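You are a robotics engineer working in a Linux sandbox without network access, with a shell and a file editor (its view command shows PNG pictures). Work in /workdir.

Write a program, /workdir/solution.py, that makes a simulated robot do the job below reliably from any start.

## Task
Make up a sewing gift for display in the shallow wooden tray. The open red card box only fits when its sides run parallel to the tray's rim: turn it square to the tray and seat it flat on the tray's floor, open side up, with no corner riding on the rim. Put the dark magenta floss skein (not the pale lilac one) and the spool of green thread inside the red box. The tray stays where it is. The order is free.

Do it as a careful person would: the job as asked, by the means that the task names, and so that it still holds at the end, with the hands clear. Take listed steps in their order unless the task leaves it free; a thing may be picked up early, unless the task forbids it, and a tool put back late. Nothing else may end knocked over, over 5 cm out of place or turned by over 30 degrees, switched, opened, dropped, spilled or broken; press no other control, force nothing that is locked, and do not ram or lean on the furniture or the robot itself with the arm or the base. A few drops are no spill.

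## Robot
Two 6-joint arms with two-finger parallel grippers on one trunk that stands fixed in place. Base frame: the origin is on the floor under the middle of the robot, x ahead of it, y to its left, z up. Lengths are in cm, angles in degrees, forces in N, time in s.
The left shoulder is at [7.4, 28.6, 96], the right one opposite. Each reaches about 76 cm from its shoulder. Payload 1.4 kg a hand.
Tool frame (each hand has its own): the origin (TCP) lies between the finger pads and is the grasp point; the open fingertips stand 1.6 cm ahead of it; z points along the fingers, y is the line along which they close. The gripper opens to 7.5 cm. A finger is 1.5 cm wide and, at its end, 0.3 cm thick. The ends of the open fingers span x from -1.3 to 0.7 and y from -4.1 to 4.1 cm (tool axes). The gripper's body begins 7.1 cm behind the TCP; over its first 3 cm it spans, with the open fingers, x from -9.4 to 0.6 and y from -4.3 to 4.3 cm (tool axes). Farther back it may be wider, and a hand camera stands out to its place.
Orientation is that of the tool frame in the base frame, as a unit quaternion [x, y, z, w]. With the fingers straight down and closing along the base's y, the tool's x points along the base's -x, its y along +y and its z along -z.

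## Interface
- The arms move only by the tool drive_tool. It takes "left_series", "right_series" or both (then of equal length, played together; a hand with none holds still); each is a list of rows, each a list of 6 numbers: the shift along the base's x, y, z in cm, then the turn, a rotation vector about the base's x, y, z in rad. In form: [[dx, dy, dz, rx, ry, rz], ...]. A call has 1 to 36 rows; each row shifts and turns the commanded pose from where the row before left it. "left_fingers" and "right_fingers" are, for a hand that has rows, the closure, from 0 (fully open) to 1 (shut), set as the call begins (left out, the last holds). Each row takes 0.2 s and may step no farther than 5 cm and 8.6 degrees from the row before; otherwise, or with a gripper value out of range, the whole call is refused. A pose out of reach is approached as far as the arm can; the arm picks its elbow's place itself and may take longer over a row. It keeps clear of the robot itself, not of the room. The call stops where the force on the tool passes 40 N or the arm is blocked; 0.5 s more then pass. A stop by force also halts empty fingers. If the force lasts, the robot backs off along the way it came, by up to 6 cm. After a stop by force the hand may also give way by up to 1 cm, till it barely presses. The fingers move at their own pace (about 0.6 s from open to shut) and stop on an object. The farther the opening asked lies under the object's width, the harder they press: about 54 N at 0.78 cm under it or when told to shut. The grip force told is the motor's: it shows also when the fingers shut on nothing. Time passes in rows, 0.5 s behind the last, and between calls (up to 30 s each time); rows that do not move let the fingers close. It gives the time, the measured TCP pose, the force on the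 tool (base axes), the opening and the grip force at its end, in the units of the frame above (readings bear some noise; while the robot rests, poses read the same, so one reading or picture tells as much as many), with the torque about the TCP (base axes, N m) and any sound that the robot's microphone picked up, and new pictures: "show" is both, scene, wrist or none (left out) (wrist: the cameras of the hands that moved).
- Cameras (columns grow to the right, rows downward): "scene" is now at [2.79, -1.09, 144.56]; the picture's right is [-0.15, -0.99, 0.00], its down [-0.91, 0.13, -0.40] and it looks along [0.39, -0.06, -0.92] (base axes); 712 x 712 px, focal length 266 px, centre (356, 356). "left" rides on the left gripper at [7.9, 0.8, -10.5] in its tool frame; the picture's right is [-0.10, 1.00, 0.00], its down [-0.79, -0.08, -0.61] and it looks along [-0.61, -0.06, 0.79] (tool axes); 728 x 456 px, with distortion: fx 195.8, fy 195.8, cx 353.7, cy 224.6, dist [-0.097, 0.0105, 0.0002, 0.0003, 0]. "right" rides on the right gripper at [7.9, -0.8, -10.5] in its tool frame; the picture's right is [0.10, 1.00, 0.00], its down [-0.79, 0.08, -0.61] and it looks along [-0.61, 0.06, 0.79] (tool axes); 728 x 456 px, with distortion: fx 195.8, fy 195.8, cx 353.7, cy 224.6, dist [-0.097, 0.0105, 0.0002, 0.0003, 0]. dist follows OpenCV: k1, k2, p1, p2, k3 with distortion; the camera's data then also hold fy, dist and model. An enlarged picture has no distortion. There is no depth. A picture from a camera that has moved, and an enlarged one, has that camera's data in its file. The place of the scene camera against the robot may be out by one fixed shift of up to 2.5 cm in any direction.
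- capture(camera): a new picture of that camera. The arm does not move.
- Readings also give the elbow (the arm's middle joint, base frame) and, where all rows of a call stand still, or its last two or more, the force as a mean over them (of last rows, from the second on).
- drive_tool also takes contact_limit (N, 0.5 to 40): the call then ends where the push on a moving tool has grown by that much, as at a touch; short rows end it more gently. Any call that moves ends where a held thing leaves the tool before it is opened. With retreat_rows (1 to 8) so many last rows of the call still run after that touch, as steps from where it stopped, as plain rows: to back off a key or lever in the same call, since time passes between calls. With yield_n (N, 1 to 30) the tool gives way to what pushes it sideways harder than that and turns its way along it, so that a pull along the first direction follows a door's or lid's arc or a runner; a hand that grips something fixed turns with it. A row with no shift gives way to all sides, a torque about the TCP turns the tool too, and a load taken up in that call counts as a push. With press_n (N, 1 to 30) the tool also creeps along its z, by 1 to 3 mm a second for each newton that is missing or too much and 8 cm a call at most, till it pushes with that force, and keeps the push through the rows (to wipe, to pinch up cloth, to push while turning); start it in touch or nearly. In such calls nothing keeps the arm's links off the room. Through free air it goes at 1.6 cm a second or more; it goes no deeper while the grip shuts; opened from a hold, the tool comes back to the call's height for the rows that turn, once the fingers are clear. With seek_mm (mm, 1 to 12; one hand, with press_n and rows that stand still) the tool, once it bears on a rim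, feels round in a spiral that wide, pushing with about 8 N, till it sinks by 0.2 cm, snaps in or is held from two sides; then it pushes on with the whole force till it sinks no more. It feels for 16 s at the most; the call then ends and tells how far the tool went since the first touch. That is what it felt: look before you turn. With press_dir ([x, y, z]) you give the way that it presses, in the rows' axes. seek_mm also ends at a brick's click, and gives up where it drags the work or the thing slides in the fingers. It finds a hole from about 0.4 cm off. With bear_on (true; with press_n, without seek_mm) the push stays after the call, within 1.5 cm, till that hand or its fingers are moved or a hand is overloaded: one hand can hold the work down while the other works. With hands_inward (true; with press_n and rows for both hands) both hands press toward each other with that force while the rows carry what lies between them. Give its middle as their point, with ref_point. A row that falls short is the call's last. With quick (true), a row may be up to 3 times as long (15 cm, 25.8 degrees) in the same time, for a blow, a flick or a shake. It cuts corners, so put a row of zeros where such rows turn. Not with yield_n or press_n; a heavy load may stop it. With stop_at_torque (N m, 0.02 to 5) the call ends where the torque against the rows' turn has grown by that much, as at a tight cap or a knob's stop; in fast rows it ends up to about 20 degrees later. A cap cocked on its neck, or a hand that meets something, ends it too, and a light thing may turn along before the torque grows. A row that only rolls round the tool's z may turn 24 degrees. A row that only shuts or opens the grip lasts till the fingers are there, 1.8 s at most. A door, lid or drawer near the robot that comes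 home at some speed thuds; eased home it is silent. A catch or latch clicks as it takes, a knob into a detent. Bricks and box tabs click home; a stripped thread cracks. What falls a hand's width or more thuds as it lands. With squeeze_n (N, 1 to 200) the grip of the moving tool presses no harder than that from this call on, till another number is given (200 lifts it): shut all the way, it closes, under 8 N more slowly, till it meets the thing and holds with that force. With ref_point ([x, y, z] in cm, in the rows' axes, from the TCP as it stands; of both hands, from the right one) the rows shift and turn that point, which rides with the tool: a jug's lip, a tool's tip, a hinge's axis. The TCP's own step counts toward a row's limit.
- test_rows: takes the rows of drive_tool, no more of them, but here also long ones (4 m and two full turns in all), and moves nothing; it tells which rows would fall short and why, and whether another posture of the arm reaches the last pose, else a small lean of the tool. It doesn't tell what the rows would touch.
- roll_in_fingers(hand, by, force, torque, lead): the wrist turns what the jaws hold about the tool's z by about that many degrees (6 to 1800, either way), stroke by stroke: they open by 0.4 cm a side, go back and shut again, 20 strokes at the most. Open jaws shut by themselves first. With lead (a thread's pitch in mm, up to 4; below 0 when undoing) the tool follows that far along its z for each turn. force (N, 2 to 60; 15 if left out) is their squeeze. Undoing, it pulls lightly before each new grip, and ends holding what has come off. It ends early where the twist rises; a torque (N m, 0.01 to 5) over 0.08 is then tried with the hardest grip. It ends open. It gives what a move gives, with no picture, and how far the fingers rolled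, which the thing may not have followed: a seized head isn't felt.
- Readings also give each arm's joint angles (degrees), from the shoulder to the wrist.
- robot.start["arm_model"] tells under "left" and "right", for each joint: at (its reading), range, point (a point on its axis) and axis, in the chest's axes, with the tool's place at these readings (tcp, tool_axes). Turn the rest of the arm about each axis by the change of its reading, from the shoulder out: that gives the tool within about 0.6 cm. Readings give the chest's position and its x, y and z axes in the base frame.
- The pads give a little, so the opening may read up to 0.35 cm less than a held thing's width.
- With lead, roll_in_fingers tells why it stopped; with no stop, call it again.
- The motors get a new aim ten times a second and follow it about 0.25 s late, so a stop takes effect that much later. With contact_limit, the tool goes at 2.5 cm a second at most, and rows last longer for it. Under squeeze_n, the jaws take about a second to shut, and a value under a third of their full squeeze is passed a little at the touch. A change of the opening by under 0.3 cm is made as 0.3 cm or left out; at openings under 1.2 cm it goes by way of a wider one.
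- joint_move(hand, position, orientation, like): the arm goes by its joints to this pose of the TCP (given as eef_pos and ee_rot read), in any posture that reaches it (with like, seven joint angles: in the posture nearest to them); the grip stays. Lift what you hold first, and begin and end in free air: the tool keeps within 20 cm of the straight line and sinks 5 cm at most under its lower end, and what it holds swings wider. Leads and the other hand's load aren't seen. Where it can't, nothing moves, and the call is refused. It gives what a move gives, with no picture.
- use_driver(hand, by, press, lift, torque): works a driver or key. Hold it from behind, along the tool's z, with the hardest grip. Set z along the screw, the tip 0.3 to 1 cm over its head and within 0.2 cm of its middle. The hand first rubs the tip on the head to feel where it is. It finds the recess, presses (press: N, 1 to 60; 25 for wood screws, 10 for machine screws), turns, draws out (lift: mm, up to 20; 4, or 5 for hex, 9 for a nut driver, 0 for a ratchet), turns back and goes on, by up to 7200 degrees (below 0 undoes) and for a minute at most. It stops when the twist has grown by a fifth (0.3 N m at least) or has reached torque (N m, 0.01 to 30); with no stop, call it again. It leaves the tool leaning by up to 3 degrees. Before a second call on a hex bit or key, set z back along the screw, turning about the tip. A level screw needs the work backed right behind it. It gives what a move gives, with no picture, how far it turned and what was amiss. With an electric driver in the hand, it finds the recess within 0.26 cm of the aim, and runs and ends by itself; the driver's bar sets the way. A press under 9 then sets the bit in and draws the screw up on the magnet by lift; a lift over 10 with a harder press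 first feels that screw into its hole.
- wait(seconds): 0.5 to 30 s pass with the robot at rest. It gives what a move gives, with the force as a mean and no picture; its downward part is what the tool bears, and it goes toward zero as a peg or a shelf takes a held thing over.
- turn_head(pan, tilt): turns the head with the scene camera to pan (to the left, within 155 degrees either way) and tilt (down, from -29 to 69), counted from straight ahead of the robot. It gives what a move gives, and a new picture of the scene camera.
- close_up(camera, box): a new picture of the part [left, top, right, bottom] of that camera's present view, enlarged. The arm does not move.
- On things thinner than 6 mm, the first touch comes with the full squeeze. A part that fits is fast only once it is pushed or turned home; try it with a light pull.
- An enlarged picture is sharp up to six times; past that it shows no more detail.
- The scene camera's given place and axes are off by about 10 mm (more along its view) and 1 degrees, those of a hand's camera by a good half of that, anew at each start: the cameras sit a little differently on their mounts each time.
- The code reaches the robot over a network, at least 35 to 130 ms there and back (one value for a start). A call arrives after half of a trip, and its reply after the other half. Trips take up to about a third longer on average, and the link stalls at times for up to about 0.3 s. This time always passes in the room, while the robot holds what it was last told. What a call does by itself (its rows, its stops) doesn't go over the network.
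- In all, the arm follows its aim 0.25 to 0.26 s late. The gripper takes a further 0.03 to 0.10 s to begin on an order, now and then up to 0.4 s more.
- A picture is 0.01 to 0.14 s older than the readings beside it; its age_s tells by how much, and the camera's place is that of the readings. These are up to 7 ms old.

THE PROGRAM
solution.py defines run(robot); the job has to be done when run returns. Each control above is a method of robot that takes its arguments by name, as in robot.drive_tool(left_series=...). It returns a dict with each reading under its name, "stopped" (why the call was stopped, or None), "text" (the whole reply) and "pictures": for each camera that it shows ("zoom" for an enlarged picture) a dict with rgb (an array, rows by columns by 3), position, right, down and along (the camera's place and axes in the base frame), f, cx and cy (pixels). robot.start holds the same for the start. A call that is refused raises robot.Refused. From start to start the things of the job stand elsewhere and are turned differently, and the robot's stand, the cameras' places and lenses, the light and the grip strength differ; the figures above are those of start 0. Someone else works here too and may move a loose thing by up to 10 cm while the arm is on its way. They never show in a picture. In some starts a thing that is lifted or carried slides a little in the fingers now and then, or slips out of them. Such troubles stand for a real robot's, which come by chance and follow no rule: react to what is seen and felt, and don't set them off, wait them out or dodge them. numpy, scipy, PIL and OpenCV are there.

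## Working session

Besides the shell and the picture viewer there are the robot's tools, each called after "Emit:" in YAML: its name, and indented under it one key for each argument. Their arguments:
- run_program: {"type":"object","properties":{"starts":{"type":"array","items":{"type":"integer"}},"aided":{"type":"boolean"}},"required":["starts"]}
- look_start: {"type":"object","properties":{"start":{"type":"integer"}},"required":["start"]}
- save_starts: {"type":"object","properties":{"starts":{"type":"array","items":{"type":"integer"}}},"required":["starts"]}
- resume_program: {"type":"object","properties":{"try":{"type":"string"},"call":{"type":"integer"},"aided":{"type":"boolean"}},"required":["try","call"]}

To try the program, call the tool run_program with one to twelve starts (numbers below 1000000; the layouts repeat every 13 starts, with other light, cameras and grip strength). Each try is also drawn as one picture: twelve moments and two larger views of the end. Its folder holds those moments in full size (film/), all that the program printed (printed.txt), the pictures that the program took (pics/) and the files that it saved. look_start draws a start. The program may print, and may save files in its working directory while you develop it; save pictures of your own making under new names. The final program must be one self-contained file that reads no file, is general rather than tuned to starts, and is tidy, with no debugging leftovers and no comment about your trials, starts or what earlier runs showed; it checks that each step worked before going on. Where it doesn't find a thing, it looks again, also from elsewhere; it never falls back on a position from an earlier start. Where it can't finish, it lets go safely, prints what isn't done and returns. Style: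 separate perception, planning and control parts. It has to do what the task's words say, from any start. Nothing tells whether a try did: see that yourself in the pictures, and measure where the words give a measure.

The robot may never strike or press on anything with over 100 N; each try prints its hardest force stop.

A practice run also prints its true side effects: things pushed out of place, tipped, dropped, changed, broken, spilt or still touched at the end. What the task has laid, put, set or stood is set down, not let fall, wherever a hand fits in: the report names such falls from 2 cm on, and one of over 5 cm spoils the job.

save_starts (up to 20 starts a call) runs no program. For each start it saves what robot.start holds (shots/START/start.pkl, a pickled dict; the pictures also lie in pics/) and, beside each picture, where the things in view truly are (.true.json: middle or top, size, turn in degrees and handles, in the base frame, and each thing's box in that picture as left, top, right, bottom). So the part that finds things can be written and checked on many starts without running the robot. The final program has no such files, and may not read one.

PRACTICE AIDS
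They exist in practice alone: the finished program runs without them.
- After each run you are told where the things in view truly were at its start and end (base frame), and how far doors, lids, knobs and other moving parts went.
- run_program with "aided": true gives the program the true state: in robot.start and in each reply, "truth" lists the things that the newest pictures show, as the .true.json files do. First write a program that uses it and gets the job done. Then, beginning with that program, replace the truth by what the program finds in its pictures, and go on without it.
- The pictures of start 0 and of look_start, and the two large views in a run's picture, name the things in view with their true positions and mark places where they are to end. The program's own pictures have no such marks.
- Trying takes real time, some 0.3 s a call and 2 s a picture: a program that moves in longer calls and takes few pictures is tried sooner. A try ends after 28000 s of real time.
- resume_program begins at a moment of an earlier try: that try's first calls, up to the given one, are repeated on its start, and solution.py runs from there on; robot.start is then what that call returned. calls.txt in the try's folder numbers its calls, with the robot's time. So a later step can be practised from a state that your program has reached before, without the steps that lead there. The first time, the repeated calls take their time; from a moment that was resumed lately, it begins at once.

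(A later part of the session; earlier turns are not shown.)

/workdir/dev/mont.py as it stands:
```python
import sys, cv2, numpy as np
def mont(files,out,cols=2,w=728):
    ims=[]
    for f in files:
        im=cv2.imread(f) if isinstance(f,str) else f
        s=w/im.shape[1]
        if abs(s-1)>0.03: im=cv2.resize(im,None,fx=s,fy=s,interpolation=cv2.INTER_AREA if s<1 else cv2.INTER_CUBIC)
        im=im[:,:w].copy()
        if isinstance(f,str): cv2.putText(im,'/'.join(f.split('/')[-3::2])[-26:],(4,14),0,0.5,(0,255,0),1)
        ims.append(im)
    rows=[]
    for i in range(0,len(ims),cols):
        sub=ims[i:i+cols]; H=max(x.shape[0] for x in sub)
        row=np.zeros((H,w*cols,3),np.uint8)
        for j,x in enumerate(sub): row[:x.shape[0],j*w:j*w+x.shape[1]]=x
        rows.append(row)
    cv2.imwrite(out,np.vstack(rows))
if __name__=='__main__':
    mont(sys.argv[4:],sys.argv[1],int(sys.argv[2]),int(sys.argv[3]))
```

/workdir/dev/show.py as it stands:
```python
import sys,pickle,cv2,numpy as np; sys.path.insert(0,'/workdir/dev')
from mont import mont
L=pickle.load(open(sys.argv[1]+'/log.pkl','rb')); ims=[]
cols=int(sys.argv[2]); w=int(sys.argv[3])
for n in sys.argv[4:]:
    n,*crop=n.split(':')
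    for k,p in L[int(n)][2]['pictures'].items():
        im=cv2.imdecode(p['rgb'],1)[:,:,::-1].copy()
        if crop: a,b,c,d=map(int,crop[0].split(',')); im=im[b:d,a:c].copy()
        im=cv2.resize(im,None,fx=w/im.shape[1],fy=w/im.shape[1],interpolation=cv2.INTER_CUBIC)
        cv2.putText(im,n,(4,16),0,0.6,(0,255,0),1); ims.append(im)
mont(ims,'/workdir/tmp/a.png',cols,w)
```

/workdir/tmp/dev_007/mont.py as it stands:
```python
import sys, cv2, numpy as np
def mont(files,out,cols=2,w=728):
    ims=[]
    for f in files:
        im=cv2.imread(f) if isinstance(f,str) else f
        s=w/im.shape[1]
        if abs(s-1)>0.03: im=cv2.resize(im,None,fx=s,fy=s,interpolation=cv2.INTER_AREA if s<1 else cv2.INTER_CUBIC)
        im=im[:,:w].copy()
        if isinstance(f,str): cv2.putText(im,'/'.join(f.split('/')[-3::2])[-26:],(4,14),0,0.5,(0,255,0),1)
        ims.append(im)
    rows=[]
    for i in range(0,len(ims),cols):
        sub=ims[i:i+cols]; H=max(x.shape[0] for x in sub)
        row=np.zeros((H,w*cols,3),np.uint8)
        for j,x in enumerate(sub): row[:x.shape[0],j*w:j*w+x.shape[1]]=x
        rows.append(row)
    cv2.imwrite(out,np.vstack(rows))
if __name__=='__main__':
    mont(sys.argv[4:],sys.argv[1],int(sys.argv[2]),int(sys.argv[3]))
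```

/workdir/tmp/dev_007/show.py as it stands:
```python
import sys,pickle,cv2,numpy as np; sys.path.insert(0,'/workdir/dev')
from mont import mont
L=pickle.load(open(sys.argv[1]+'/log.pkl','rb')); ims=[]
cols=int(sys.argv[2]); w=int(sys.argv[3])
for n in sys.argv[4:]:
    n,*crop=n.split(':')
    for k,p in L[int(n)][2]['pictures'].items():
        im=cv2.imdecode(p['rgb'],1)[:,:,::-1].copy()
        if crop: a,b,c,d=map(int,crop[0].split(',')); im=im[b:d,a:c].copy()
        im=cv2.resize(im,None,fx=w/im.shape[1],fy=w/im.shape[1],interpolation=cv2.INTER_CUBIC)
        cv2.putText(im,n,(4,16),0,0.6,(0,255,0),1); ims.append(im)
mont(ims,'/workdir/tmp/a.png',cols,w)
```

Emit:
run_program:
  starts: [20,21,22,23,24,25,26,27,28,29,30,31]
  aided: true

```text
start 20: the program ran to its end; ended at 250 s after 150 calls; force stops 0; side effects: none; picture: runs/009_start20/film.png
truly, at the start (base frame, cm): red gift box middle [44.9, -33.3, 77.7], turned -31.0 degrees; floss tray top [53.5, -1.0, 76.3], turned -90.0 degrees; magenta floss skein middle [49.7, 28.7, 76.7], turned 170.0 degrees; red gift box top [44.9, -33.3, 76.1], turned -31.0 degrees; thread spool middle [37.4, -7.2, 78.1], turned -128.0 degrees; floss tray middle [53.5, -1.0, 77.1], turned -90.0 degrees; order card middle [39.5, -82.5, 76.0], turned -93.0 degrees
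truly, at the end (base frame, cm): red gift box middle [53.5, -0.8, 78.1], turned -90.0 degrees; floss tray top [53.5, -1.0, 76.3], turned -90.0 degrees; magenta floss skein middle [53.4, -0.4, 77.2], turned 173.0 degrees; red gift box top [53.5, -0.8, 76.5], turned -90.0 degrees; thread spool middle [50.9, -4.5, 78.7], turned -128.0 degrees
truly, parts that move: lint roller drum turns from 0 (shut) to 360 (open) degrees: -0 at the start, -0 to -0 on the way, -0 at the end; cut bead organiser lid turns from 0 (shut) to 180 (open) degrees: 180 at the start, 180 to 180 on the way, 180 at the end; seed bead organiser lid turns from 0 (shut) to 180 (open) degrees: 180 at the start, 180 to 180 on the way, 180 at the end; light box power button slides from 0 (shut) to 2 (open) mm: -0 at the start, -0 to -0 on the way, -0 at the end
Trouble with the box: the box does not show where it was. Looking again.
Done: the box is seated in the tray, with the skein and the spool in it.

start 21: the program ran to its end; ended at 244 s after 150 calls; force stops 0; side effects: none; picture: runs/009_start21/film.png
truly, at the start (base frame, cm): red gift box middle [45.9, -26.8, 77.7], turned -34.0 degrees; floss tray top [53.5, -1.0, 76.3], turned -90.0 degrees; magenta floss skein middle [49.4, 31.6, 76.7], turned -32.0 degrees; red gift box top [45.9, -26.8, 76.1], turned -34.0 degrees; thread spool middle [42.0, 3.2, 78.1], turned -137.0 degrees; floss tray middle [53.5, -1.0, 77.1], turned -90.0 degrees; order card middle [39.5, -82.5, 76.0], turned -93.0 degrees
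truly, at the end (base frame, cm): red gift box middle [53.0, -1.5, 78.1], turned -90.0 degrees; floss tray top [53.4, -1.0, 76.3], turned -90.0 degrees; magenta floss skein middle [53.7, -1.4, 77.2], turned -3.0 degrees; red gift box top [53.0, -1.5, 76.5], turned -90.0 degrees; thread spool middle [49.9, -4.7, 78.7], turned -138.0 degrees
truly, parts that move: cut bead organiser lid turns from 0 (shut) to 180 (open) degrees: 180 at the start, 180 to 180 on the way, 180 at the end; seed bead organiser lid turns from 0 (shut) to 180 (open) degrees: 180 at the start, 180 to 180 on the way, 180 at the end; light box power button slides from 0 (shut) to 2 (open) mm: -0 at the start, -0 to -0 on the way, -0 at the end; lint roller drum turns from 0 (shut) to 360 (open) degrees: -0 at the start, -0 to -0 on the way, -0 at the end
Trouble with the box: the box does not show where it was. Looking again.
Done: the box is seated in the tray, with the skein and the spool in it.

start 22: the program ran to its end; ended at 242 s after 136 calls; force stops 0; side effects: none; picture: runs/009_start22/film.png
truly, at the start (base frame, cm): red gift box middle [53.5, -33.2, 77.7], turned -159.0 degrees; floss tray top [51.5, 3.3, 76.3], turned -150.0 degrees; magenta floss skein middle [65.7, 29.7, 76.7], turned 69.0 degrees; red gift box top [53.5, -33.2, 76.1], turned -159.0 degrees; thread spool middle [54.7, -14.0, 78.1], turned 36.0 degrees; floss tray middle [51.5, 3.3, 77.1], turned -150.0 degrees
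truly, at the end (base frame, cm): red gift box middle [52.8, 3.7, 78.1], turned -150.0 degrees; floss tray top [51.7, 3.2, 76.3], turned -150.0 degrees; magenta floss skein middle [53.6, 3.6, 77.2], turned 37.0 degrees; red gift box top [52.8, 3.7, 76.5], turned -150.0 degrees; thread spool middle [50.6, -0.4, 78.7], turned 35.0 degrees
truly, parts that move: cut bead organiser lid turns from 0 (shut) to 180 (open) degrees: 180 at the start, 180 to 180 on the way, 180 at the end; seed bead organiser lid turns from 0 (shut) to 180 (open) degrees: 180 at the start, 180 to 180 on the way, 180 at the end; light box power button slides from 0 (shut) to 2 (open) mm: -0 at the start, -0 to -0 on the way, -0 at the end; small hoop thumbscrew turns from 0 (shut) to 1440 (open) degrees: 0 at the start, 0 to 0 on the way, 0 at the end; lint roller drum turns from 0 (shut) to 360 (open) degrees: -0 at the start, -0 to -0 on the way, -0 at the end; kitchen scale tare button slides from 0 (shut) to 2 (open) mm: -0 at the start, -0 to -0 on the way, -0 at the end
Trouble with the skein: the skein does not show where it was. Looking again.
Done: the box is seated in the tray, with the skein and the spool in it.

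start 23: the program ran to its end; ended at 224 s after 133 calls; force stops 0; side effects: none; picture: runs/009_start23/film.png
truly, at the start (base frame, cm): red gift box middle [49.3, -22.2, 77.7], turned -113.0 degrees; floss tray top [53.5, 4.0, 76.3], turned -90.0 degrees; magenta floss skein middle [46.3, 27.4, 76.7], turned -136.0 degrees; red gift box top [49.3, -22.2, 76.1], turned -113.0 degrees; thread spool middle [36.9, -17.5, 78.1], turned -124.0 degrees; floss tray middle [53.5, 4.0, 77.1], turned -90.0 degrees
truly, at the end (base frame, cm): red gift box middle [53.5, 4.1, 78.1], turned -90.0 degrees; floss tray top [53.4, 3.9, 76.3], turned -90.0 degrees; magenta floss skein middle [53.6, 4.1, 77.2], turned 174.0 degrees; red gift box top [53.5, 4.1, 76.5], turned -90.0 degrees; thread spool middle [50.8, 0.9, 78.7], turned -141.0 degrees; order card middle [39.5, -77.5, 76.0], turned -93.0 degrees
truly, parts that move: cut bead organiser lid turns from 0 (shut) to 180 (open) degrees: 180 at the start, 180 to 180 on the way, 180 at the end; seed bead organiser lid turns from 0 (shut) to 180 (open) degrees: 180 at the start, 180 to 180 on the way, 180 at the end; light box power button slides from 0 (shut) to 2 (open) mm: -0 at the start, -0 to -0 on the way, -0 at the end; small hoop thumbscrew turns from 0 (shut) to 1440 (open) degrees: 0 at the start, 0 to 0 on the way, 0 at the end
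Done: the box is seated in the tray, with the skein and the spool in it.

start 24: the program ran to its end; ended at 251 s after 145 calls; force stops 0; side effects: none; picture: runs/009_start24/film.png
truly, at the start (base frame, cm): red gift box middle [51.4, -33.3, 77.7], turned -82.0 degrees; floss tray top [53.5, 4.0, 76.3], turned -90.0 degrees; magenta floss skein middle [46.1, 27.9, 76.7], turned -173.0 degrees; red gift box top [51.4, -33.3, 76.1], turned -82.0 degrees; thread spool middle [41.5, 9.2, 78.1], turned -92.0 degrees; floss tray middle [53.5, 4.0, 77.1], turned -90.0 degrees; order card middle [39.5, -77.5, 76.0], turned -93.0 degrees; brown gift box lid middle [52.5, -78.0, 79.0], turned -90.0 degrees
truly, at the end (base frame, cm): red gift box middle [53.9, 4.1, 78.1], turned -90.0 degrees; magenta floss skein middle [54.4, 4.3, 77.2], turned 175.0 degrees; thread spool middle [49.9, 4.2, 78.7], turned -91.0 degrees; order card middle [39.5, -77.5, 76.0], turned -93.0 degrees
truly, parts that move: cut bead organiser lid turns from 0 (shut) to 180 (open) degrees: 180 at the start, 180 to 180 on the way, 180 at the end; seed bead organiser lid turns from 0 (shut) to 180 (open) degrees: 180 at the start, 180 to 180 on the way, 180 at the end; light box power button slides from 0 (shut) to 2 (open) mm: -0 at the start, -0 to -0 on the way, -0 at the end; small hoop thumbscrew turns from 0 (shut) to 1440 (open) degrees: 0 at the start, 0 to 0 on the way, 0 at the end
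Trouble with the box: the box is no longer where it was. Looking again.
Done: the box is seated in the tray, with the skein and the spool in it.

start 25: the program ran to its end; ended at 220 s after 129 calls; force stops 0; side effects: none; picture: runs/009_start25/film.png
truly, at the start (base frame, cm): red gift box middle [52.4, -26.6, 77.7], turned -106.0 degrees; floss tray top [53.1, -0.9, 76.3], turned 86.0 degrees; magenta floss skein middle [50.2, 28.3, 76.7], turned 130.0 degrees; red gift box top [52.4, -26.6, 76.1], turned -106.0 degrees; thread spool middle [40.5, -16.1, 78.1], turned 149.0 degrees; floss tray middle [53.1, -0.9, 77.1], turned 86.0 degrees; order card middle [39.5, -77.5, 76.0], turned -93.0 degrees
truly, at the end (base frame, cm): red gift box middle [53.2, -0.9, 78.1], turned -94.0 degrees; floss tray top [53.1, -0.9, 76.3], turned 86.0 degrees; magenta floss skein middle [53.1, -0.5, 77.2], turned 166.0 degrees; red gift box top [53.2, -0.9, 76.5], turned -94.0 degrees; thread spool middle [50.1, -3.8, 78.7], turned 146.0 degrees; order card middle [39.5, -77.5, 76.0], turned -93.0 degrees
truly, parts that move: cut bead organiser lid turns from 0 (shut) to 180 (open) degrees: 180 at the start, 180 to 180 on the way, 180 at the end; seed bead organiser lid turns from 0 (shut) to 180 (open) degrees: 180 at the start, 180 to 180 on the way, 180 at the end; light box power button slides from 0 (shut) to 2 (open) mm: -0 at the start, -0 to -0 on the way, -0 at the end
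Done: the box is seated in the tray, with the skein and the spool in it.

start 26: the program ran to its end; ended at 225 s after 134 calls; force stops 0; side effects: none; picture: runs/009_start26/film.png
truly, at the start (base frame, cm): red gift box middle [45.9, -28.7, 77.7], turned -78.0 degrees; floss tray top [53.5, -1.0, 76.3], turned -90.0 degrees; magenta floss skein middle [48.7, 22.9, 76.7], turned 6.0 degrees; red gift box top [45.9, -28.7, 76.1], turned -78.0 degrees; thread spool middle [42.7, -16.0, 78.1], turned 58.0 degrees; floss tray middle [53.5, -1.0, 77.1], turned -90.0 degrees
truly, at the end (base frame, cm): red gift box middle [53.6, -1.1, 78.1], turned -90.0 degrees; floss tray top [53.5, -1.0, 76.3], turned -90.0 degrees; magenta floss skein middle [53.5, -1.2, 77.2], turned -5.0 degrees; red gift box top [53.6, -1.1, 76.5], turned -90.0 degrees; thread spool middle [50.6, -4.8, 78.7], turned 57.0 degrees
truly, parts that move: cut bead organiser lid turns from 0 (shut) to 180 (open) degrees: 180 at the start, 180 to 180 on the way, 180 at the end; seed bead organiser lid turns from 0 (shut) to 180 (open) degrees: 180 at the start, 180 to 180 on the way, 180 at the end; light box power button slides from 0 (shut) to 2 (open) mm: -0 at the start, -0 to -0 on the way, -0 at the end; small hoop thumbscrew turns from 0 (shut) to 1440 (open) degrees: 0 at the start, 0 to 0 on the way, 0 at the end
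Done: the box is seated in the tray, with the skein and the spool in it.

start 27: the program ran to its end; ended at 224 s after 128 calls; force stops 0; side effects: none; picture: runs/009_start27/film.png
truly, at the start (base frame, cm): red gift box middle [44.7, -31.4, 77.7], turned 37.0 degrees; floss tray top [44.7, 11.1, 76.3], turned -110.0 degrees; magenta floss skein middle [45.4, 36.4, 76.7], turned 28.0 degrees; red gift box top [44.7, -31.4, 76.1], turned 37.0 degrees; thread spool middle [47.8, -17.9, 78.1], turned 27.0 degrees; floss tray middle [44.7, 11.1, 77.1], turned -110.0 degrees
truly, at the end (base frame, cm): red gift box middle [45.0, 12.0, 78.1], turned 70.0 degrees; floss tray top [44.7, 11.1, 76.3], turned -110.0 degrees; magenta floss skein middle [45.3, 12.0, 77.2], turned 77.0 degrees; red gift box top [45.0, 12.0, 76.5], turned 70.0 degrees; thread spool middle [45.7, 7.4, 78.7], turned 21.0 degrees; order card middle [39.5, -77.5, 76.0], turned -93.0 degrees; floss tray middle [44.7, 11.1, 77.1], turned -110.0 degrees
truly, parts that move: cut bead organiser lid turns from 0 (shut) to 180 (open) degrees: 180 at the start, 180 to 180 on the way, 180 at the end; spray bottle trigger turns from 0 (shut) to 20 (open) degrees: -0 at the start, -0 to -0 on the way, -0 at the end; seed bead organiser lid turns from 0 (shut) to 180 (open) degrees: 180 at the start, 180 to 180 on the way, 180 at the end; small hoop thumbscrew turns from 0 (shut) to 1440 (open) degrees: 0 at the start, 0 to 0 on the way, 0 at the end; light box power button slides from 0 (shut) to 2 (open) mm: -0 at the start, -0 to -0 on the way, -0 at the end; lint roller drum turns from 0 (shut) to 360 (open) degrees: -0 at the start, -0 to -0 on the way, -0 at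 the end
Done: the box is seated in the tray, with the skein and the spool in it.

start 28: the program ran to its end; ended at 371 s after 224 calls; force stops 0; side effects: none; picture: runs/009_start28/film.png
truly, at the start (base frame, cm): red gift box middle [42.1, -22.3, 77.7], turned 30.0 degrees; floss tray top [53.5, 4.0, 76.3], turned -90.0 degrees; magenta floss skein middle [44.7, 36.0, 76.7], turned 45.0 degrees; red gift box top [42.1, -22.3, 76.1], turned 30.0 degrees; thread spool middle [40.2, 5.3, 78.1], turned 19.0 degrees; floss tray middle [53.5, 4.0, 77.1], turned -90.0 degrees; order card middle [39.5, -77.5, 76.0], turned -93.0 degrees
truly, at the end (base frame, cm): red gift box middle [53.8, 3.4, 78.1], turned 89.0 degrees; floss tray top [53.5, 4.0, 76.3], turned -90.0 degrees; magenta floss skein middle [54.3, 3.6, 77.2], turned -4.0 degrees; red gift box top [53.8, 3.4, 76.5], turned 89.0 degrees; thread spool middle [50.5, 3.1, 78.7], turned 20.0 degrees; order card middle [39.5, -77.5, 76.0], turned -93.0 degrees
truly, parts that move: spray bottle trigger turns from 0 (shut) to 20 (open) degrees: -0 at the start, -0 to -0 on the way, -0 at the end; cut bead organiser lid turns from 0 (shut) to 180 (open) degrees: 180 at the start, 180 to 180 on the way, 180 at the end; seed bead organiser lid turns from 0 (shut) to 180 (open) degrees: 180 at the start, 180 to 180 on the way, 180 at the end; light box power button slides from 0 (shut) to 2 (open) mm: -0 at the start, -0 to -0 on the way, -0 at the end
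Trouble with the box: the box is not in the hand as it should be. Looking again.
Trouble with the box: the box is not in the hand as it should be. Looking again.
Trouble with the box: the box is not in the hand as it should be. Looking again.
Done: the box is seated in the tray, with the skein and the spool in it.

start 29: the program ran to its end; ended at 314 s after 178 calls; force stops 0; side effects: none; picture: runs/009_start29/film.png
truly, at the start (base frame, cm): red gift box middle [48.7, -31.4, 77.7], turned 99.0 degrees; floss tray top [58.5, -1.0, 76.3], turned -90.0 degrees; magenta floss skein middle [57.9, 26.4, 76.7], turned -160.0 degrees; red gift box top [48.7, -31.4, 76.1], turned 99.0 degrees; thread spool middle [50.7, -16.5, 78.1], turned 141.0 degrees; floss tray middle [58.5, -1.0, 77.1], turned -90.0 degrees; order card middle [44.5, -82.5, 76.0], turned -93.0 degrees
truly, at the end (base frame, cm): red gift box middle [58.0, -1.5, 78.1], turned 89.0 degrees; floss tray top [58.3, -1.1, 76.3], turned -91.0 degrees; magenta floss skein middle [58.6, -1.9, 77.2], turned 167.0 degrees; red gift box top [58.0, -1.5, 76.5], turned 89.0 degrees; thread spool middle [56.0, -4.9, 78.7], turned 139.0 degrees
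truly, parts that move: cut bead organiser lid turns from 0 (shut) to 180 (open) degrees: 180 at the start, 180 to 180 on the way, 180 at the end; seed bead organiser lid turns from 0 (shut) to 180 (open) degrees: 180 at the start, 180 to 180 on the way, 180 at the end; light box power button slides from 0 (shut) to 2 (open) mm: -0 at the start, -0 to -0 on the way, -0 at the end; lint roller drum turns from 0 (shut) to 360 (open) degrees: -0 at the start, -0 to -0 on the way, -0 at the end
Trouble with the box: the box is not in the hand as it should be. Looking again.
Done: the box is seated in the tray, with the skein and the spool in it.

start 30: the program ran to its end; ended at 263 s after 152 calls; force stops 1, the hardest at 40 N; side effects: none; picture: runs/009_start30/film.png
truly, at the start (base frame, cm): red gift box middle [47.6, -22.4, 77.7], turned 40.0 degrees; floss tray top [55.8, 3.6, 76.3], turned 1.0 degrees; magenta floss skein middle [47.7, 29.4, 76.7], turned -112.0 degrees; red gift box top [47.6, -22.4, 76.1], turned 40.0 degrees; thread spool middle [40.7, 6.0, 78.1], turned -21.0 degrees; floss tray middle [55.8, 3.6, 77.1], turned 1.0 degrees; order card middle [44.5, -72.5, 76.0], turned -93.0 degrees
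truly, at the end (base frame, cm): red gift box middle [56.3, 3.8, 78.1], turned -179.0 degrees; magenta floss skein middle [57.0, 2.6, 77.2], turned -97.0 degrees; thread spool middle [52.0, 4.0, 78.7], turned -18.0 degrees; order card middle [44.5, -72.5, 76.0], turned -93.0 degrees
truly, parts that move: spray bottle trigger turns from 0 (shut) to 20 (open) degrees: -0 at the start, -0 to -0 on the way, -0 at the end; seed bead organiser lid turns from 0 (shut) to 180 (open) degrees: 180 at the start, 180 to 180 on the way, 180 at the end; cut bead organiser lid turns from 0 (shut) to 180 (open) degrees: 180 at the start, 180 to 180 on the way, 180 at the end; light box power button slides from 0 (shut) to 2 (open) mm: -0 at the start, -0 to -0 on the way, -0 at the end
Trouble with the skein: the left hand was stopped: stopped in row 1 (left hand): the force on the tool passed its limit at 40 N (the readings are from after the stop); the commanded pose is now the measured one. Looking again.
Done: the box is seated in the tray, with the skein and the spool in it.

start 31: the program ran to its end; ended at 257 s after 156 calls; force stops 0; side effects: none; picture: runs/009_start31/film.png
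truly, at the start (base frame, cm): red gift box middle [47.0, -30.6, 77.7], turned 23.0 degrees; floss tray top [52.8, 4.2, 76.3], turned -92.0 degrees; magenta floss skein middle [54.0, 36.7, 76.7], turned 58.0 degrees; red gift box top [47.0, -30.6, 76.1], turned 23.0 degrees; thread spool middle [36.3, -17.2, 78.1], turned 79.0 degrees; floss tray middle [52.8, 4.2, 77.1], turned -92.0 degrees; order card middle [39.5, -77.5, 76.0], turned -93.0 degrees
truly, at the end (base frame, cm): red gift box middle [51.7, 4.4, 78.1], turned 87.0 degrees; floss tray top [51.5, 3.9, 76.3], turned -93.0 degrees; magenta floss skein middle [51.5, 3.9, 77.2], turned -9.0 degrees; red gift box top [51.7, 4.4, 76.5], turned 87.0 degrees; thread spool middle [48.7, 0.5, 78.7], turned 76.0 degrees; order card middle [39.5, -77.5, 76.0], turned -93.0 degrees
truly, parts that move: spray bottle trigger turns from 0 (shut) to 20 (open) degrees: -0 at the start, -0 to -0 on the way, -0 at the end; cut bead organiser lid turns from 0 (shut) to 180 (open) degrees: 180 at the start, 180 to 180 on the way, 180 at the end; seed bead organiser lid turns from 0 (shut) to 180 (open) degrees: 180 at the start, 180 to 180 on the way, 180 at the end; light box power button slides from 0 (shut) to 2 (open) mm: -0 at the start, -0 to -0 on the way, -0 at the end; lint roller drum turns from 0 (shut) to 360 (open) degrees: -0 at the start, -0 to -0 on the way, -0 at the end
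Done: the box is seated in the tray, with the skein and the spool in it.
```

```bash
cd /workdir; python3 dev/audit.py 009 | cut -c1-700; grep -n -B7 -A3 "^Trouble" runs/009_start30/trace.txt | cut -c1-230;  grep -n -B5 -A3 "^Trouble" runs/009_start28/trace.txt | cut -c1-200; grep -n -B5 -A3 "^Trouble" runs/009_start29/trace.txt | cut -c1-200
```

```text
009_start20 maxF 13 #29   red gift box moved [0.5 8.3 0. ] y-30.0 t0 | #117   magenta floss skein moved [-0.7  0.3  0. ] y173.0 t1
009_start21 maxF 11 #27   red gift box moved [1.8 6.  0. ] y-38.0 t0
009_start22 maxF 13 #69   magenta floss skein moved [ 7.3 -5.4  0. ] y58.0 t1
009_start23 maxF 12 
009_start24 maxF 13 #27   red gift box moved [0.9 6.2 0. ] y-86.0 t0
009_start25 maxF 12 #93   magenta floss skein moved [-0.5  0.2  0. ] y166.0 t1
009_start26 maxF 11 #68   magenta floss skein moved [-3.8  3.6  0. ] y7.0 t1
009_start27 maxF 15 
009_start28 maxF 12 
009_start29 maxF 9 
009_start30 maxF 16 #113   magenta floss skein moved [-0.5  0.2 -0.1] y-97.0 t1 | #113   red gift box moved [-0.5  0.2  0. ] y-179.0 t0
009_start31 maxF 10 #83   floss tray moved [-1.3 -0.3  0. ] y-93.0 t0
92-      #76 t131 l d[ 0.18 -0.05  0.16] r[ 0.  -0.4 -0.1] -> [49.41 30.99 78.41] F[-2.2  0.3 -0.5] w3.80 
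93-      #77 capture left
94-      #78 t133 l d[-0.2  -0.16 -1.37] r[-0.1  0.2 -0. ] -> [49.41 30.84 78.09] F[-3.   0.5  9.2] w3.80 
95-      #79 t135 l d[-0.2  -0.01 -0.5 ] r[-0.   0.5  0.2] -> [49.42 30.84 78.05] F[-2.8  0.1 10.2] w3.80 
96-      #80 t136 l d[0. 0. 0.] r[0. 0. 0.] -> [49.36 31.35 78.  ] F[0.4 0.6 1. ] w1.87 stopped in row 1 (left hand): the force on the tool passed its limit at 40 N (the readings are from after the stop); the commanded pose is now
97-      #81 t140 l d[ 0.   -0.    9.01] r[0. 0. 0.] -> [49.45 31.31 86.63] F[ 0.1 -0.2 -2.3] w1.87 
98-      #82 t144 l d[-19.45  11.69  11.37] r[  7.  -12.2 -63.6] -> [29.86 42.98 98.42] F[-0.3 -0.9 -1.4] w7.49 
99:Trouble with the skein: the left hand was stopped: stopped in row 1 (left hand): the force on the tool passed its limit at 40 N (the readings are from after the stop); the commanded pose is now the measured one. Looking again.
100-      #83 capture scene
101-      #84 close_up scene
102-      #85 close_up scene
46-      #42 capture right
47-   still holds False
48-      #43 t68 r d[0. 0. 0.] r[0. 0. 0.] -> [ 33.14 -24.05  85.9 ] F[ 0.6 -0.4 -2.2] w1.26 
49-      #44 t69 r d[0.   0.   2.28] r[ 0. -0.  0.] -> [ 33.23 -24.02  88.17] F[-0.2 -0.1 -1.3] w1.26 
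50-      #45 t75 r d[ -3.23 -18.98   9.83] r[  0.1 -11.3 101.3] -> [ 30.17 -42.73  98.38] F[-1.6  3.1 -1.4] w7.49 
51:Trouble with the box: the box is not in the hand as it should be. Looking again.
52-      #46 capture scene
53-      #47 close_up scene
54-      #48 close_up scene
--
81-      #71 capture right
82-   still holds False
83-      #72 t115 r d[0. 0. 0.] r[0. 0. 0.] -> [ 32.26 -24.5   85.96] F[ 0.9 -1.7 -2.4] w1.26 
84-      #73 t116 r d[0.   0.   2.21] r[ 0. -0.  0.] -> [ 32.45 -24.43  88.12] F[ 0.3 -0.6 -2. ] w1.26 
85-      #74 t122 r d[ -2.45 -18.57   9.88] r[ -0.1 -11.4 100.6] -> [ 30.17 -42.89  98.43] F[0.2 0.8 0.8] w7.49 
86:Trouble with the box: the box is not in the hand as it should be. Looking again.
87-      #75 capture scene
88-      #76 close_up scene
89-      #77 close_up scene
--
120-      #104 capture right
121-   still holds False
122-      #105 t168 r d[0. 0. 0.] r[0. 0. 0.] -> [ 31.4  -24.99  85.95] F[ 0.5  0.5 -2.2] w1.26 
123-      #106 t169 r d[0.   0.   2.22] r[ 0. -0.  0.] -> [ 31.53 -24.98  88.13] F[-0.7 -0.8 -1.4] w1.26 
124-      #107 t175 r d[ -1.53 -18.02   9.87] r[ -0.2 -11.4 100.3] -> [ 30.17 -42.71  98.32] F[-1.1  2.  -1.2] w7.49 
125:Trouble with the box: the box is not in the hand as it should be. Looking again.
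126-      #108 capture scene
127-      #109 close_up scene
128-      #110 close_up scene
67-      #57 t103 r d[ 0.05  0.1  -0.5 ] r[-0.1 -0.4  0.3] -> [ 47.25 -38.97  78.79] F[-0.6 -1.1  1.5] w0.06 
68-      #58 t105 r d[-0.05 -0.18 -0.5 ] r[-0.1  0.1 -0.2] -> [ 47.25 -39.27  78.65] F[-2.1  1.1  4.1] w0.06 
69-      #59 t107 r d[0. 0. 0.] r[0. 0. 0.] -> [ 47.19 -39.3   78.52] F[-1.4  1.6  2. ] w1.26 
70-      #60 t111 r d[ 0.  0. 10.] r[-0. -0. -0.] -> [ 47.53 -39.36  88.22] F[ 1.   0.1 -2.4] w1.26 
71-      #61 t113 r d[-17.53  -3.64   9.78] r[ 3.4 -5.2 31.3] -> [ 29.87 -42.88  98.13] F[ 1.2 -0.4 -1.6] w7.50 
72:Trouble with the box: the box is not in the hand as it should be. Looking again.
73-      #62 capture scene
74-      #63 close_up scene
75-      #64 close_up scene
```

```bash
cd /workdir; sed -n 14,150p runs/009_start28/trace.txt | cut -c1-170 | grep -v "close_up\|capture scene" | head -75; python3 dev/show.py runs/009_start28 3 600 34 41 42 70 103 130
```

```text
scene 76.69 tray[52.5   5.62 76.69  0.    0.   90.53] box[ 41.23 -20.94  76.69  -0.     0.    30.14] skein[43.49 37.58 76.69  0.    0.    0.86] spool[39.12  6.68 76.67 -0
plan box right 0.7 [ -7.42   0.55   2.81 113.44 113.44 -25.15]
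      #21 t34 r d[ 8.18 21.16 -0.  ] r[ -9.4  17.4 -25.1] -> [ 38.12 -22.08  98.43] F[-7.3 -3.1 -3.3] w7.49 
      #22 capture right
errors right [-0.53  2.54  0.59] [ 1.43 -3.67 -1.52] cam [0. 0. 0.]
plan box right 0.7 [ -7.42   2.55   2.81 113.44 113.44 -25.15]
      #24 t37 r d[ 7.01 19.1   0.22] r[ 6.7 -9.1 21.8] -> [45.3  -3.   98.81] F[-4.5 -3.1 -3. ] w7.49 
      #25 capture right
      #26 t41 r d[  5.92  -2.15 -10.65] r[ -3.3   4.4 -37.4] -> [51.32 -4.92 88.39] F[-6.3 -2.8 -1.4] w7.49 
      #27 capture right
      #28 t42 r d[-0.74 -0.33 -4.07] r[ 0.   0.3 -0.2] -> [50.53 -5.12 84.19] F[ 5.8  3.2 -1.6] w7.49 
      #29 capture right
      #30 t44 r d[0. 0. 4.] r[0. 0. 0.] -> [50.59 -5.12 88.14] F[ 0.1 -0.8 -1.9] w7.49 
      #31 t48 r d[-16.53 -19.89  -1.23] r[ -3.4  -0.1 -62. ] -> [ 34.45 -25.17  87.58] F[ 2.4  0.2 -0.6] w3.60 
      #32 capture right
      #33 t52 r d[-1.44  1.05 -4.7 ] r[1.  0.6 1.7] -> [ 32.89 -24.19  82.6 ] F[ 0.2 -2.   1.6] w3.60 
      #34 t54 r d[0.12 0.07 0.28] r[ 0.1 -0.5  0.2] -> [ 33.36 -23.95  83.21] F[ 1.1  1.  -1.6] w3.60 
      #35 t55 r d[-0.35 -0.17 -0.33] r[-0.2  0.9 -0.3] -> [ 32.7  -24.24  82.54] F[1.1 0.1 1.1] w3.60 
      #36 capture right
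      #37 t58 r d[ 0.34  0.11 -3.55] r[ 0.4 -0.6  0.2] -> [ 33.04 -24.07  78.98] F[1.3 1.6 1.2] w3.60 
      #38 capture right
      #39 t61 r d[0. 0. 0.] r[0. 0. 0.] -> [ 33.07 -24.04  78.89] F[-0.6 -0.2  1.1] w0.04 
      #40 t65 r d[0.   0.   6.89] r[ 0. -0.  0.] -> [ 33.1  -24.06  85.79] F[ 0.4 -0.2 -2.3] w0.04 
      #41 capture right
      #42 capture right
   still holds False
      #43 t68 r d[0. 0. 0.] r[0. 0. 0.] -> [ 33.14 -24.05  85.9 ] F[ 0.6 -0.4 -2.2] w1.26 
      #44 t69 r d[0.   0.   2.28] r[ 0. -0.  0.] -> [ 33.23 -24.02  88.17] F[-0.2 -0.1 -1.3] w1.26 
      #45 t75 r d[ -3.23 -18.98   9.83] r[  0.1 -11.3 101.3] -> [ 30.17 -42.73  98.38] F[-1.6  3.1 -1.4] w7.49 
Trouble with the box: the box is not in the hand as it should be. Looking again.
scene 76.69 tray[52.49  5.62 76.69  0.    0.   90.53] box[ 40.35 -21.45  76.7    0.01   0.02  30.39] skein[43.49 37.58 76.69  0.    0.    0.83] spool[39.12  6.68 76.67 -0
plan box right 0.6 [ -7.42   0.55   2.81 113.44 113.44 -25.15]
      #50 t81 r d[ 8.47 19.3  -0.76] r[-11.6  25.3 -25.2] -> [ 38.68 -23.74  97.73] F[-4.3 -2.4 -1.7] w7.49 
      #51 capture right
errors right [-0.74  2.86  0.35] [ 2.61 -3.8  -1.7 ] cam [0. 0. 0.]
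plan box right 0.7 [ -7.42   2.55   2.81 113.44 113.44 -25.15]
      #53 t85 r d[ 6.65 20.44  1.16] r[  9.5 -17.1  22.1] -> [45.16 -3.34 99.  ] F[-5.  -3.8 -2.1] w7.49 
      #54 capture right
      #55 t88 r d[  6.13  -1.88 -10.87] r[ -4.3   3.8 -37.6] -> [51.67 -4.85 88.26] F[-7.2 -3.  -1.3] w7.49 
      #56 capture right
      #57 t90 r d[-1.08 -0.42 -3.94] r[-0.3  0.6 -0.2] -> [50.7  -5.29 84.48] F[6.7 3.5 0.8] w7.49 
      #58 capture right
      #59 t92 r d[0. 0. 4.] r[0. 0. 0.] -> [50.67 -5.32 88.06] F[ 6.2  3.4 -1. ] w7.49 
      #60 t95 r d[-17.28 -20.55  -0.9 ] r[ -2.3   0.8 -61.2] -> [ 33.64 -25.9   87.98] F[1.7 1.4 0.2] w3.60 
      #61 capture right
      #62 t99 r d[-1.5   1.27 -5.08] r[-0.8  0.3  1.2] -> [ 32.07 -24.61  82.58] F[ 0.6 -0.4  1.2] w3.60 
      #63 t101 r d[ 0.07 -0.02  0.32] r[ 0.3 -0.7  0.2] -> [ 32.29 -24.6   83.07] F[ 2.1  1.2 -0.9] w3.60 
      #64 t102 r d[-0.15 -0.03 -0.17] r[-0.3  0.4  0.1] -> [ 31.97 -24.66  82.65] F[-1.9 -2.7  1.7] w3.60 
      #65 capture right
      #66 t106 r d[ 0.13  0.1  -3.71] r[ 0.3 -0.1  0.3] -> [ 32.2  -24.57  79.02] F[-0.2 -0.2  2.1] w3.60 
      #67 capture right
      #68 t108 r d[0. 0. 0.] r[0. 0. 0.] -> [ 32.22 -24.5   78.93] F[1.  0.3 0.8] w0.04 
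      #69 t112 r d[0.   0.   6.88] r[ 0. -0.  0.] -> [ 32.25 -24.52  85.92] F[-0.3  0.4 -1.9] w0.04 
      #70 capture right
      #71 capture right
   still holds False
      #72 t115 r d[0. 0. 0.] r[0. 0. 0.] -> [ 32.26 -24.5   85.96] F[ 0.9 -1.7 -2.4] w1.26 
      #73 t116 r d[0.   0.   2.21] r[ 0. -0.  0.] -> [ 32.45 -24.43  88.12] F[ 0.3 -0.6 -2. ] w1.26 
      #74 t122 r d[ -2.45 -18.57   9.88] r[ -0.1 -11.4 100.6] -> [ 30.17 -42.89  98.43] F[0.2 0.8 0.8] w7.49 
Trouble with the box: the box is not in the hand as it should be. Looking again.
scene 76.69 tray[52.5   5.62 76.69  0.    0.   90.53] box[ 39.5  -21.83  76.7    0.01   0.03  31.06] skein[43.49 37.57 76.69  0.    0.    0.85] spool[39.12  6.68 76.67 -0
plan box right 1.3 [ -7.42  -1.33   2.75 110.4  110.4  -29.58]
      #79 t128 r d[ 7.61 19.1  -0.81] r[-11.5  25.5 -25.3] -> [ 37.74 -23.94  97.59] F[-7.1 -2.4 -3.7] w7.49 
      #80 capture right
errors right [-0.75  2.82  0.35] [ 2.63 -3.81 -1.72] cam [0. 0. 0.]
plan box right 0.8 [ -7.42   2.55   2.81 113.44 113.44 -25.15]
      #82 t132 r d[ 7.6  20.68  1.31] r[  9.2 -17.2  22.2] -> [45.39 -3.24 99.14] F[-8.9 -5.7 -4.7] w7.49 
      #83 capture right
      #84 t135 r d[  5.87  -1.99 -11.03] r[ -4.5   4.2 -37.6] -> [51.36 -5.03 88.26] F[-7.6 -3.8 -1. ] w7.49 
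      #85 capture right
      #86 t137 r d[-0.77 -0.28 -3.92] r[-0.1 -0.1 -0.2] -> [50.53 -5.34 84.34] F[6.2 3.1 0. ] w7.49 
      #87 capture right
      #88 t138 r d[0. 0. 4.] r[0. 0. 0.] -> [50.66 -5.32 88.11] F[-0.6 -2.3 -2.7] w7.49 
      #89 t142 r d[-18.09 -20.98  -0.94] r[ -2.2   0.9 -60.8] -> [ 33.05 -26.23  87.91] F[2.9 1.  0.3] w3.60 
      #90 capture right
```

View /workdir/tmp/a.png

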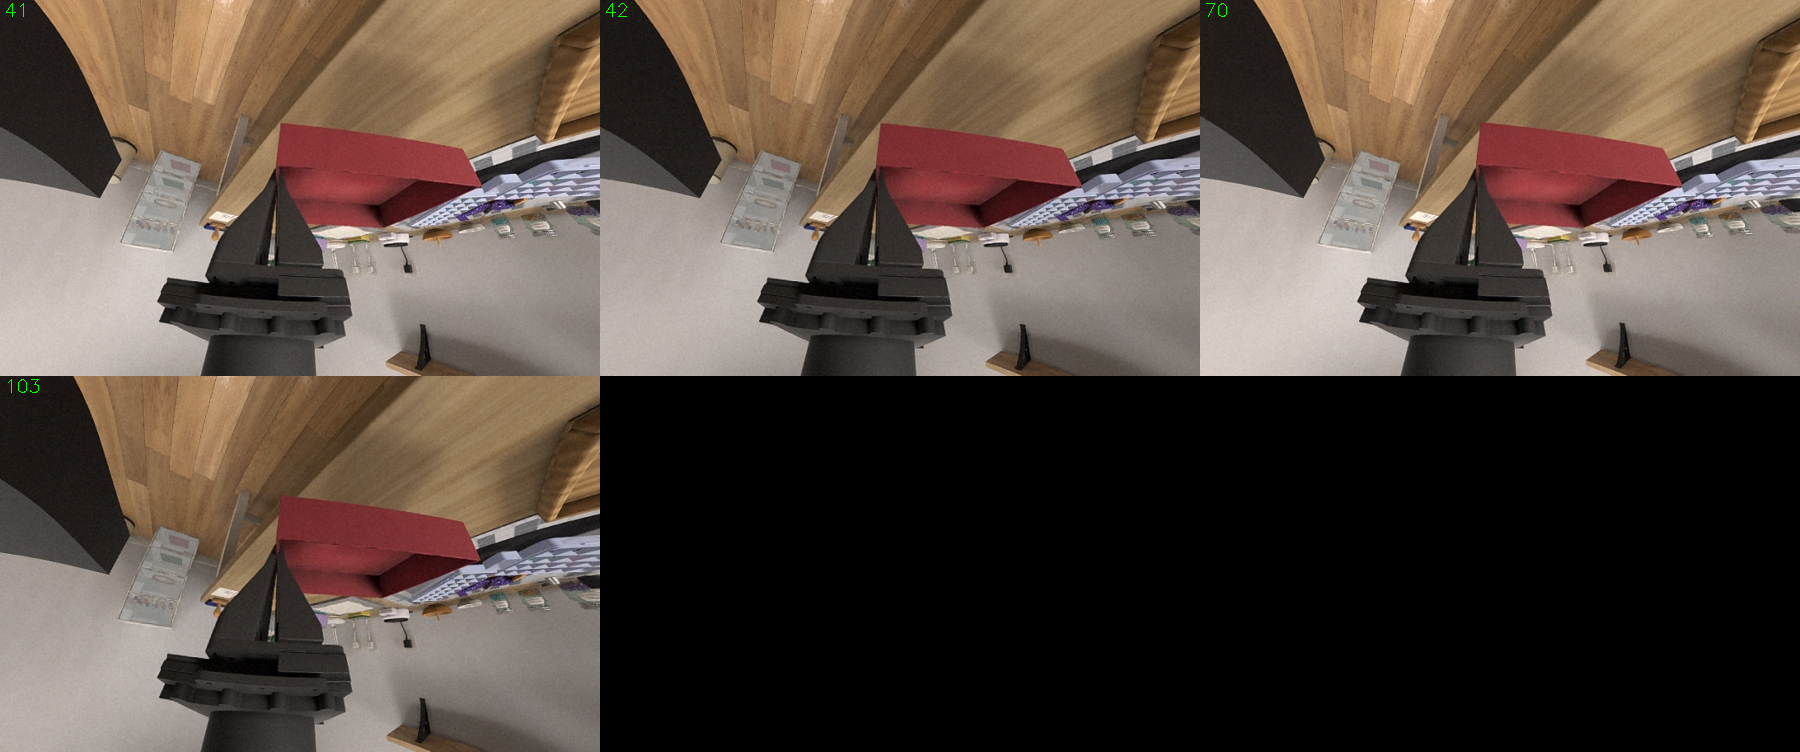

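```bash
cd /workdir; sed -n 1,14p runs/009_start28/trace.txt | cut -c1-170; grep -h "^errors" runs/009_*/trace.txt | sed 's/.*\(left\|right\).*cam/\1/' | uniq | sort | uniq -c | sort -k2 | awk '{$1="";printf "%s;", $0}'; echo; grep -c "close_up \(left\|right\)" runs/009_*/trace.txt >/dev/null; for d in runs/009_*; do echo -n "$(awk '/capture scene/{exit} /close_up/{n++} END{print n}' $d/trace.txt) "; done; python3 dev/show.py runs/009_start28 3 500 $(awk '/capture scene/{exit} /close_up/{printf "%s ", substr($1,2)}' runs/009_start28/trace.txt)
```

```text
      #1 turn_head 
      #2 t4 l d[ 7.81 29.56 -6.67] r[-0.2  0.3 -0.5] -> [38.2  43.93 91.88] F[-3.8 -3.1  0. ] w7.49 
      #3 close_up left
      #4 t9 l d[-8.2  -0.93  6.12] r[-12.4 -32.2 -40.2] -> [29.93 42.99 98.05] F[ 1.7  0.5 -0.8] w7.49 
      #5 t11 r d[11.64  2.24 -6.45] r[ 0.6 -0.   0.3] -> [ 37.95 -44.    91.95] F[ 1.6 -1.2  0.2] w7.49 
      #6 close_up right
      #7 t13 r d[ 0.05 -8.    0.05] r[-0.3 -0.2 -0.1] -> [ 37.95 -52.02  92.03] F[-3.8  3.5 -1.6] w7.49 
      #8 close_up right
      #9 t15 r d[ 4.05 18.02 -0.03] r[ 0.2 -0.1  0.1] -> [ 42.1  -33.97  92.12] F[-4.2 -0.2 -1.7] w7.49 
      #10 close_up right
      #11 t17 r d[-0.1  13.97 -0.12] r[ 0.   0.5 -0.1] -> [ 42.11 -20.06  92.13] F[-6.2 -2.1 -0.9] w7.49 
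      #12 close_up right
      #13 t21 r d[-12.11 -22.94   5.87] r[ 11.8 -31.8  39.7] -> [ 29.94 -42.91  98.34] F[-1.5  3.2 -2.8] w7.49 
      #14 capture scene
 left [ 0.01 -0.05 -1.08]; left [ 0.2 0.5 -0.1]; left [ 0.24 -0.08 -1.1 ]; left [ 0.37 0.2 -0.52]; left [ 0.37 -0.02 -0.47]; left [ 0.4 0.55 -0.5 ]; left [ 0.57 -0.07 -0.89]; left [-0.06 -0.47 -0.46]; left [-0.34 -0.24 0.29]; left [-0.43 -0.06 -0.41]; left [-0.49 0.54 1.19]; left [-1.85 0.34 2.02]; right [ 0.09 -0.14 -0.54]; right [ 0.39 0.05 -1.57]; right [ 0.39 -0.31 -1.41]; right [ 0.62 -0.26 -1.31]; right [ 0.85 -0.3 -1.83]; right [ 1.06 0.32 -1.47]; right [-0.24 0.09 -0.65]; right [-0.25 0.27 -0.13]; right [-0.32 0.07 -0.59]; right [-0.35 -0.33 -0.1 ]; right [-1.32 -0.26 0.25]; right [0. 0. 0.];
3 2 2 2 2 2 2 3 5 2 2 3 
```

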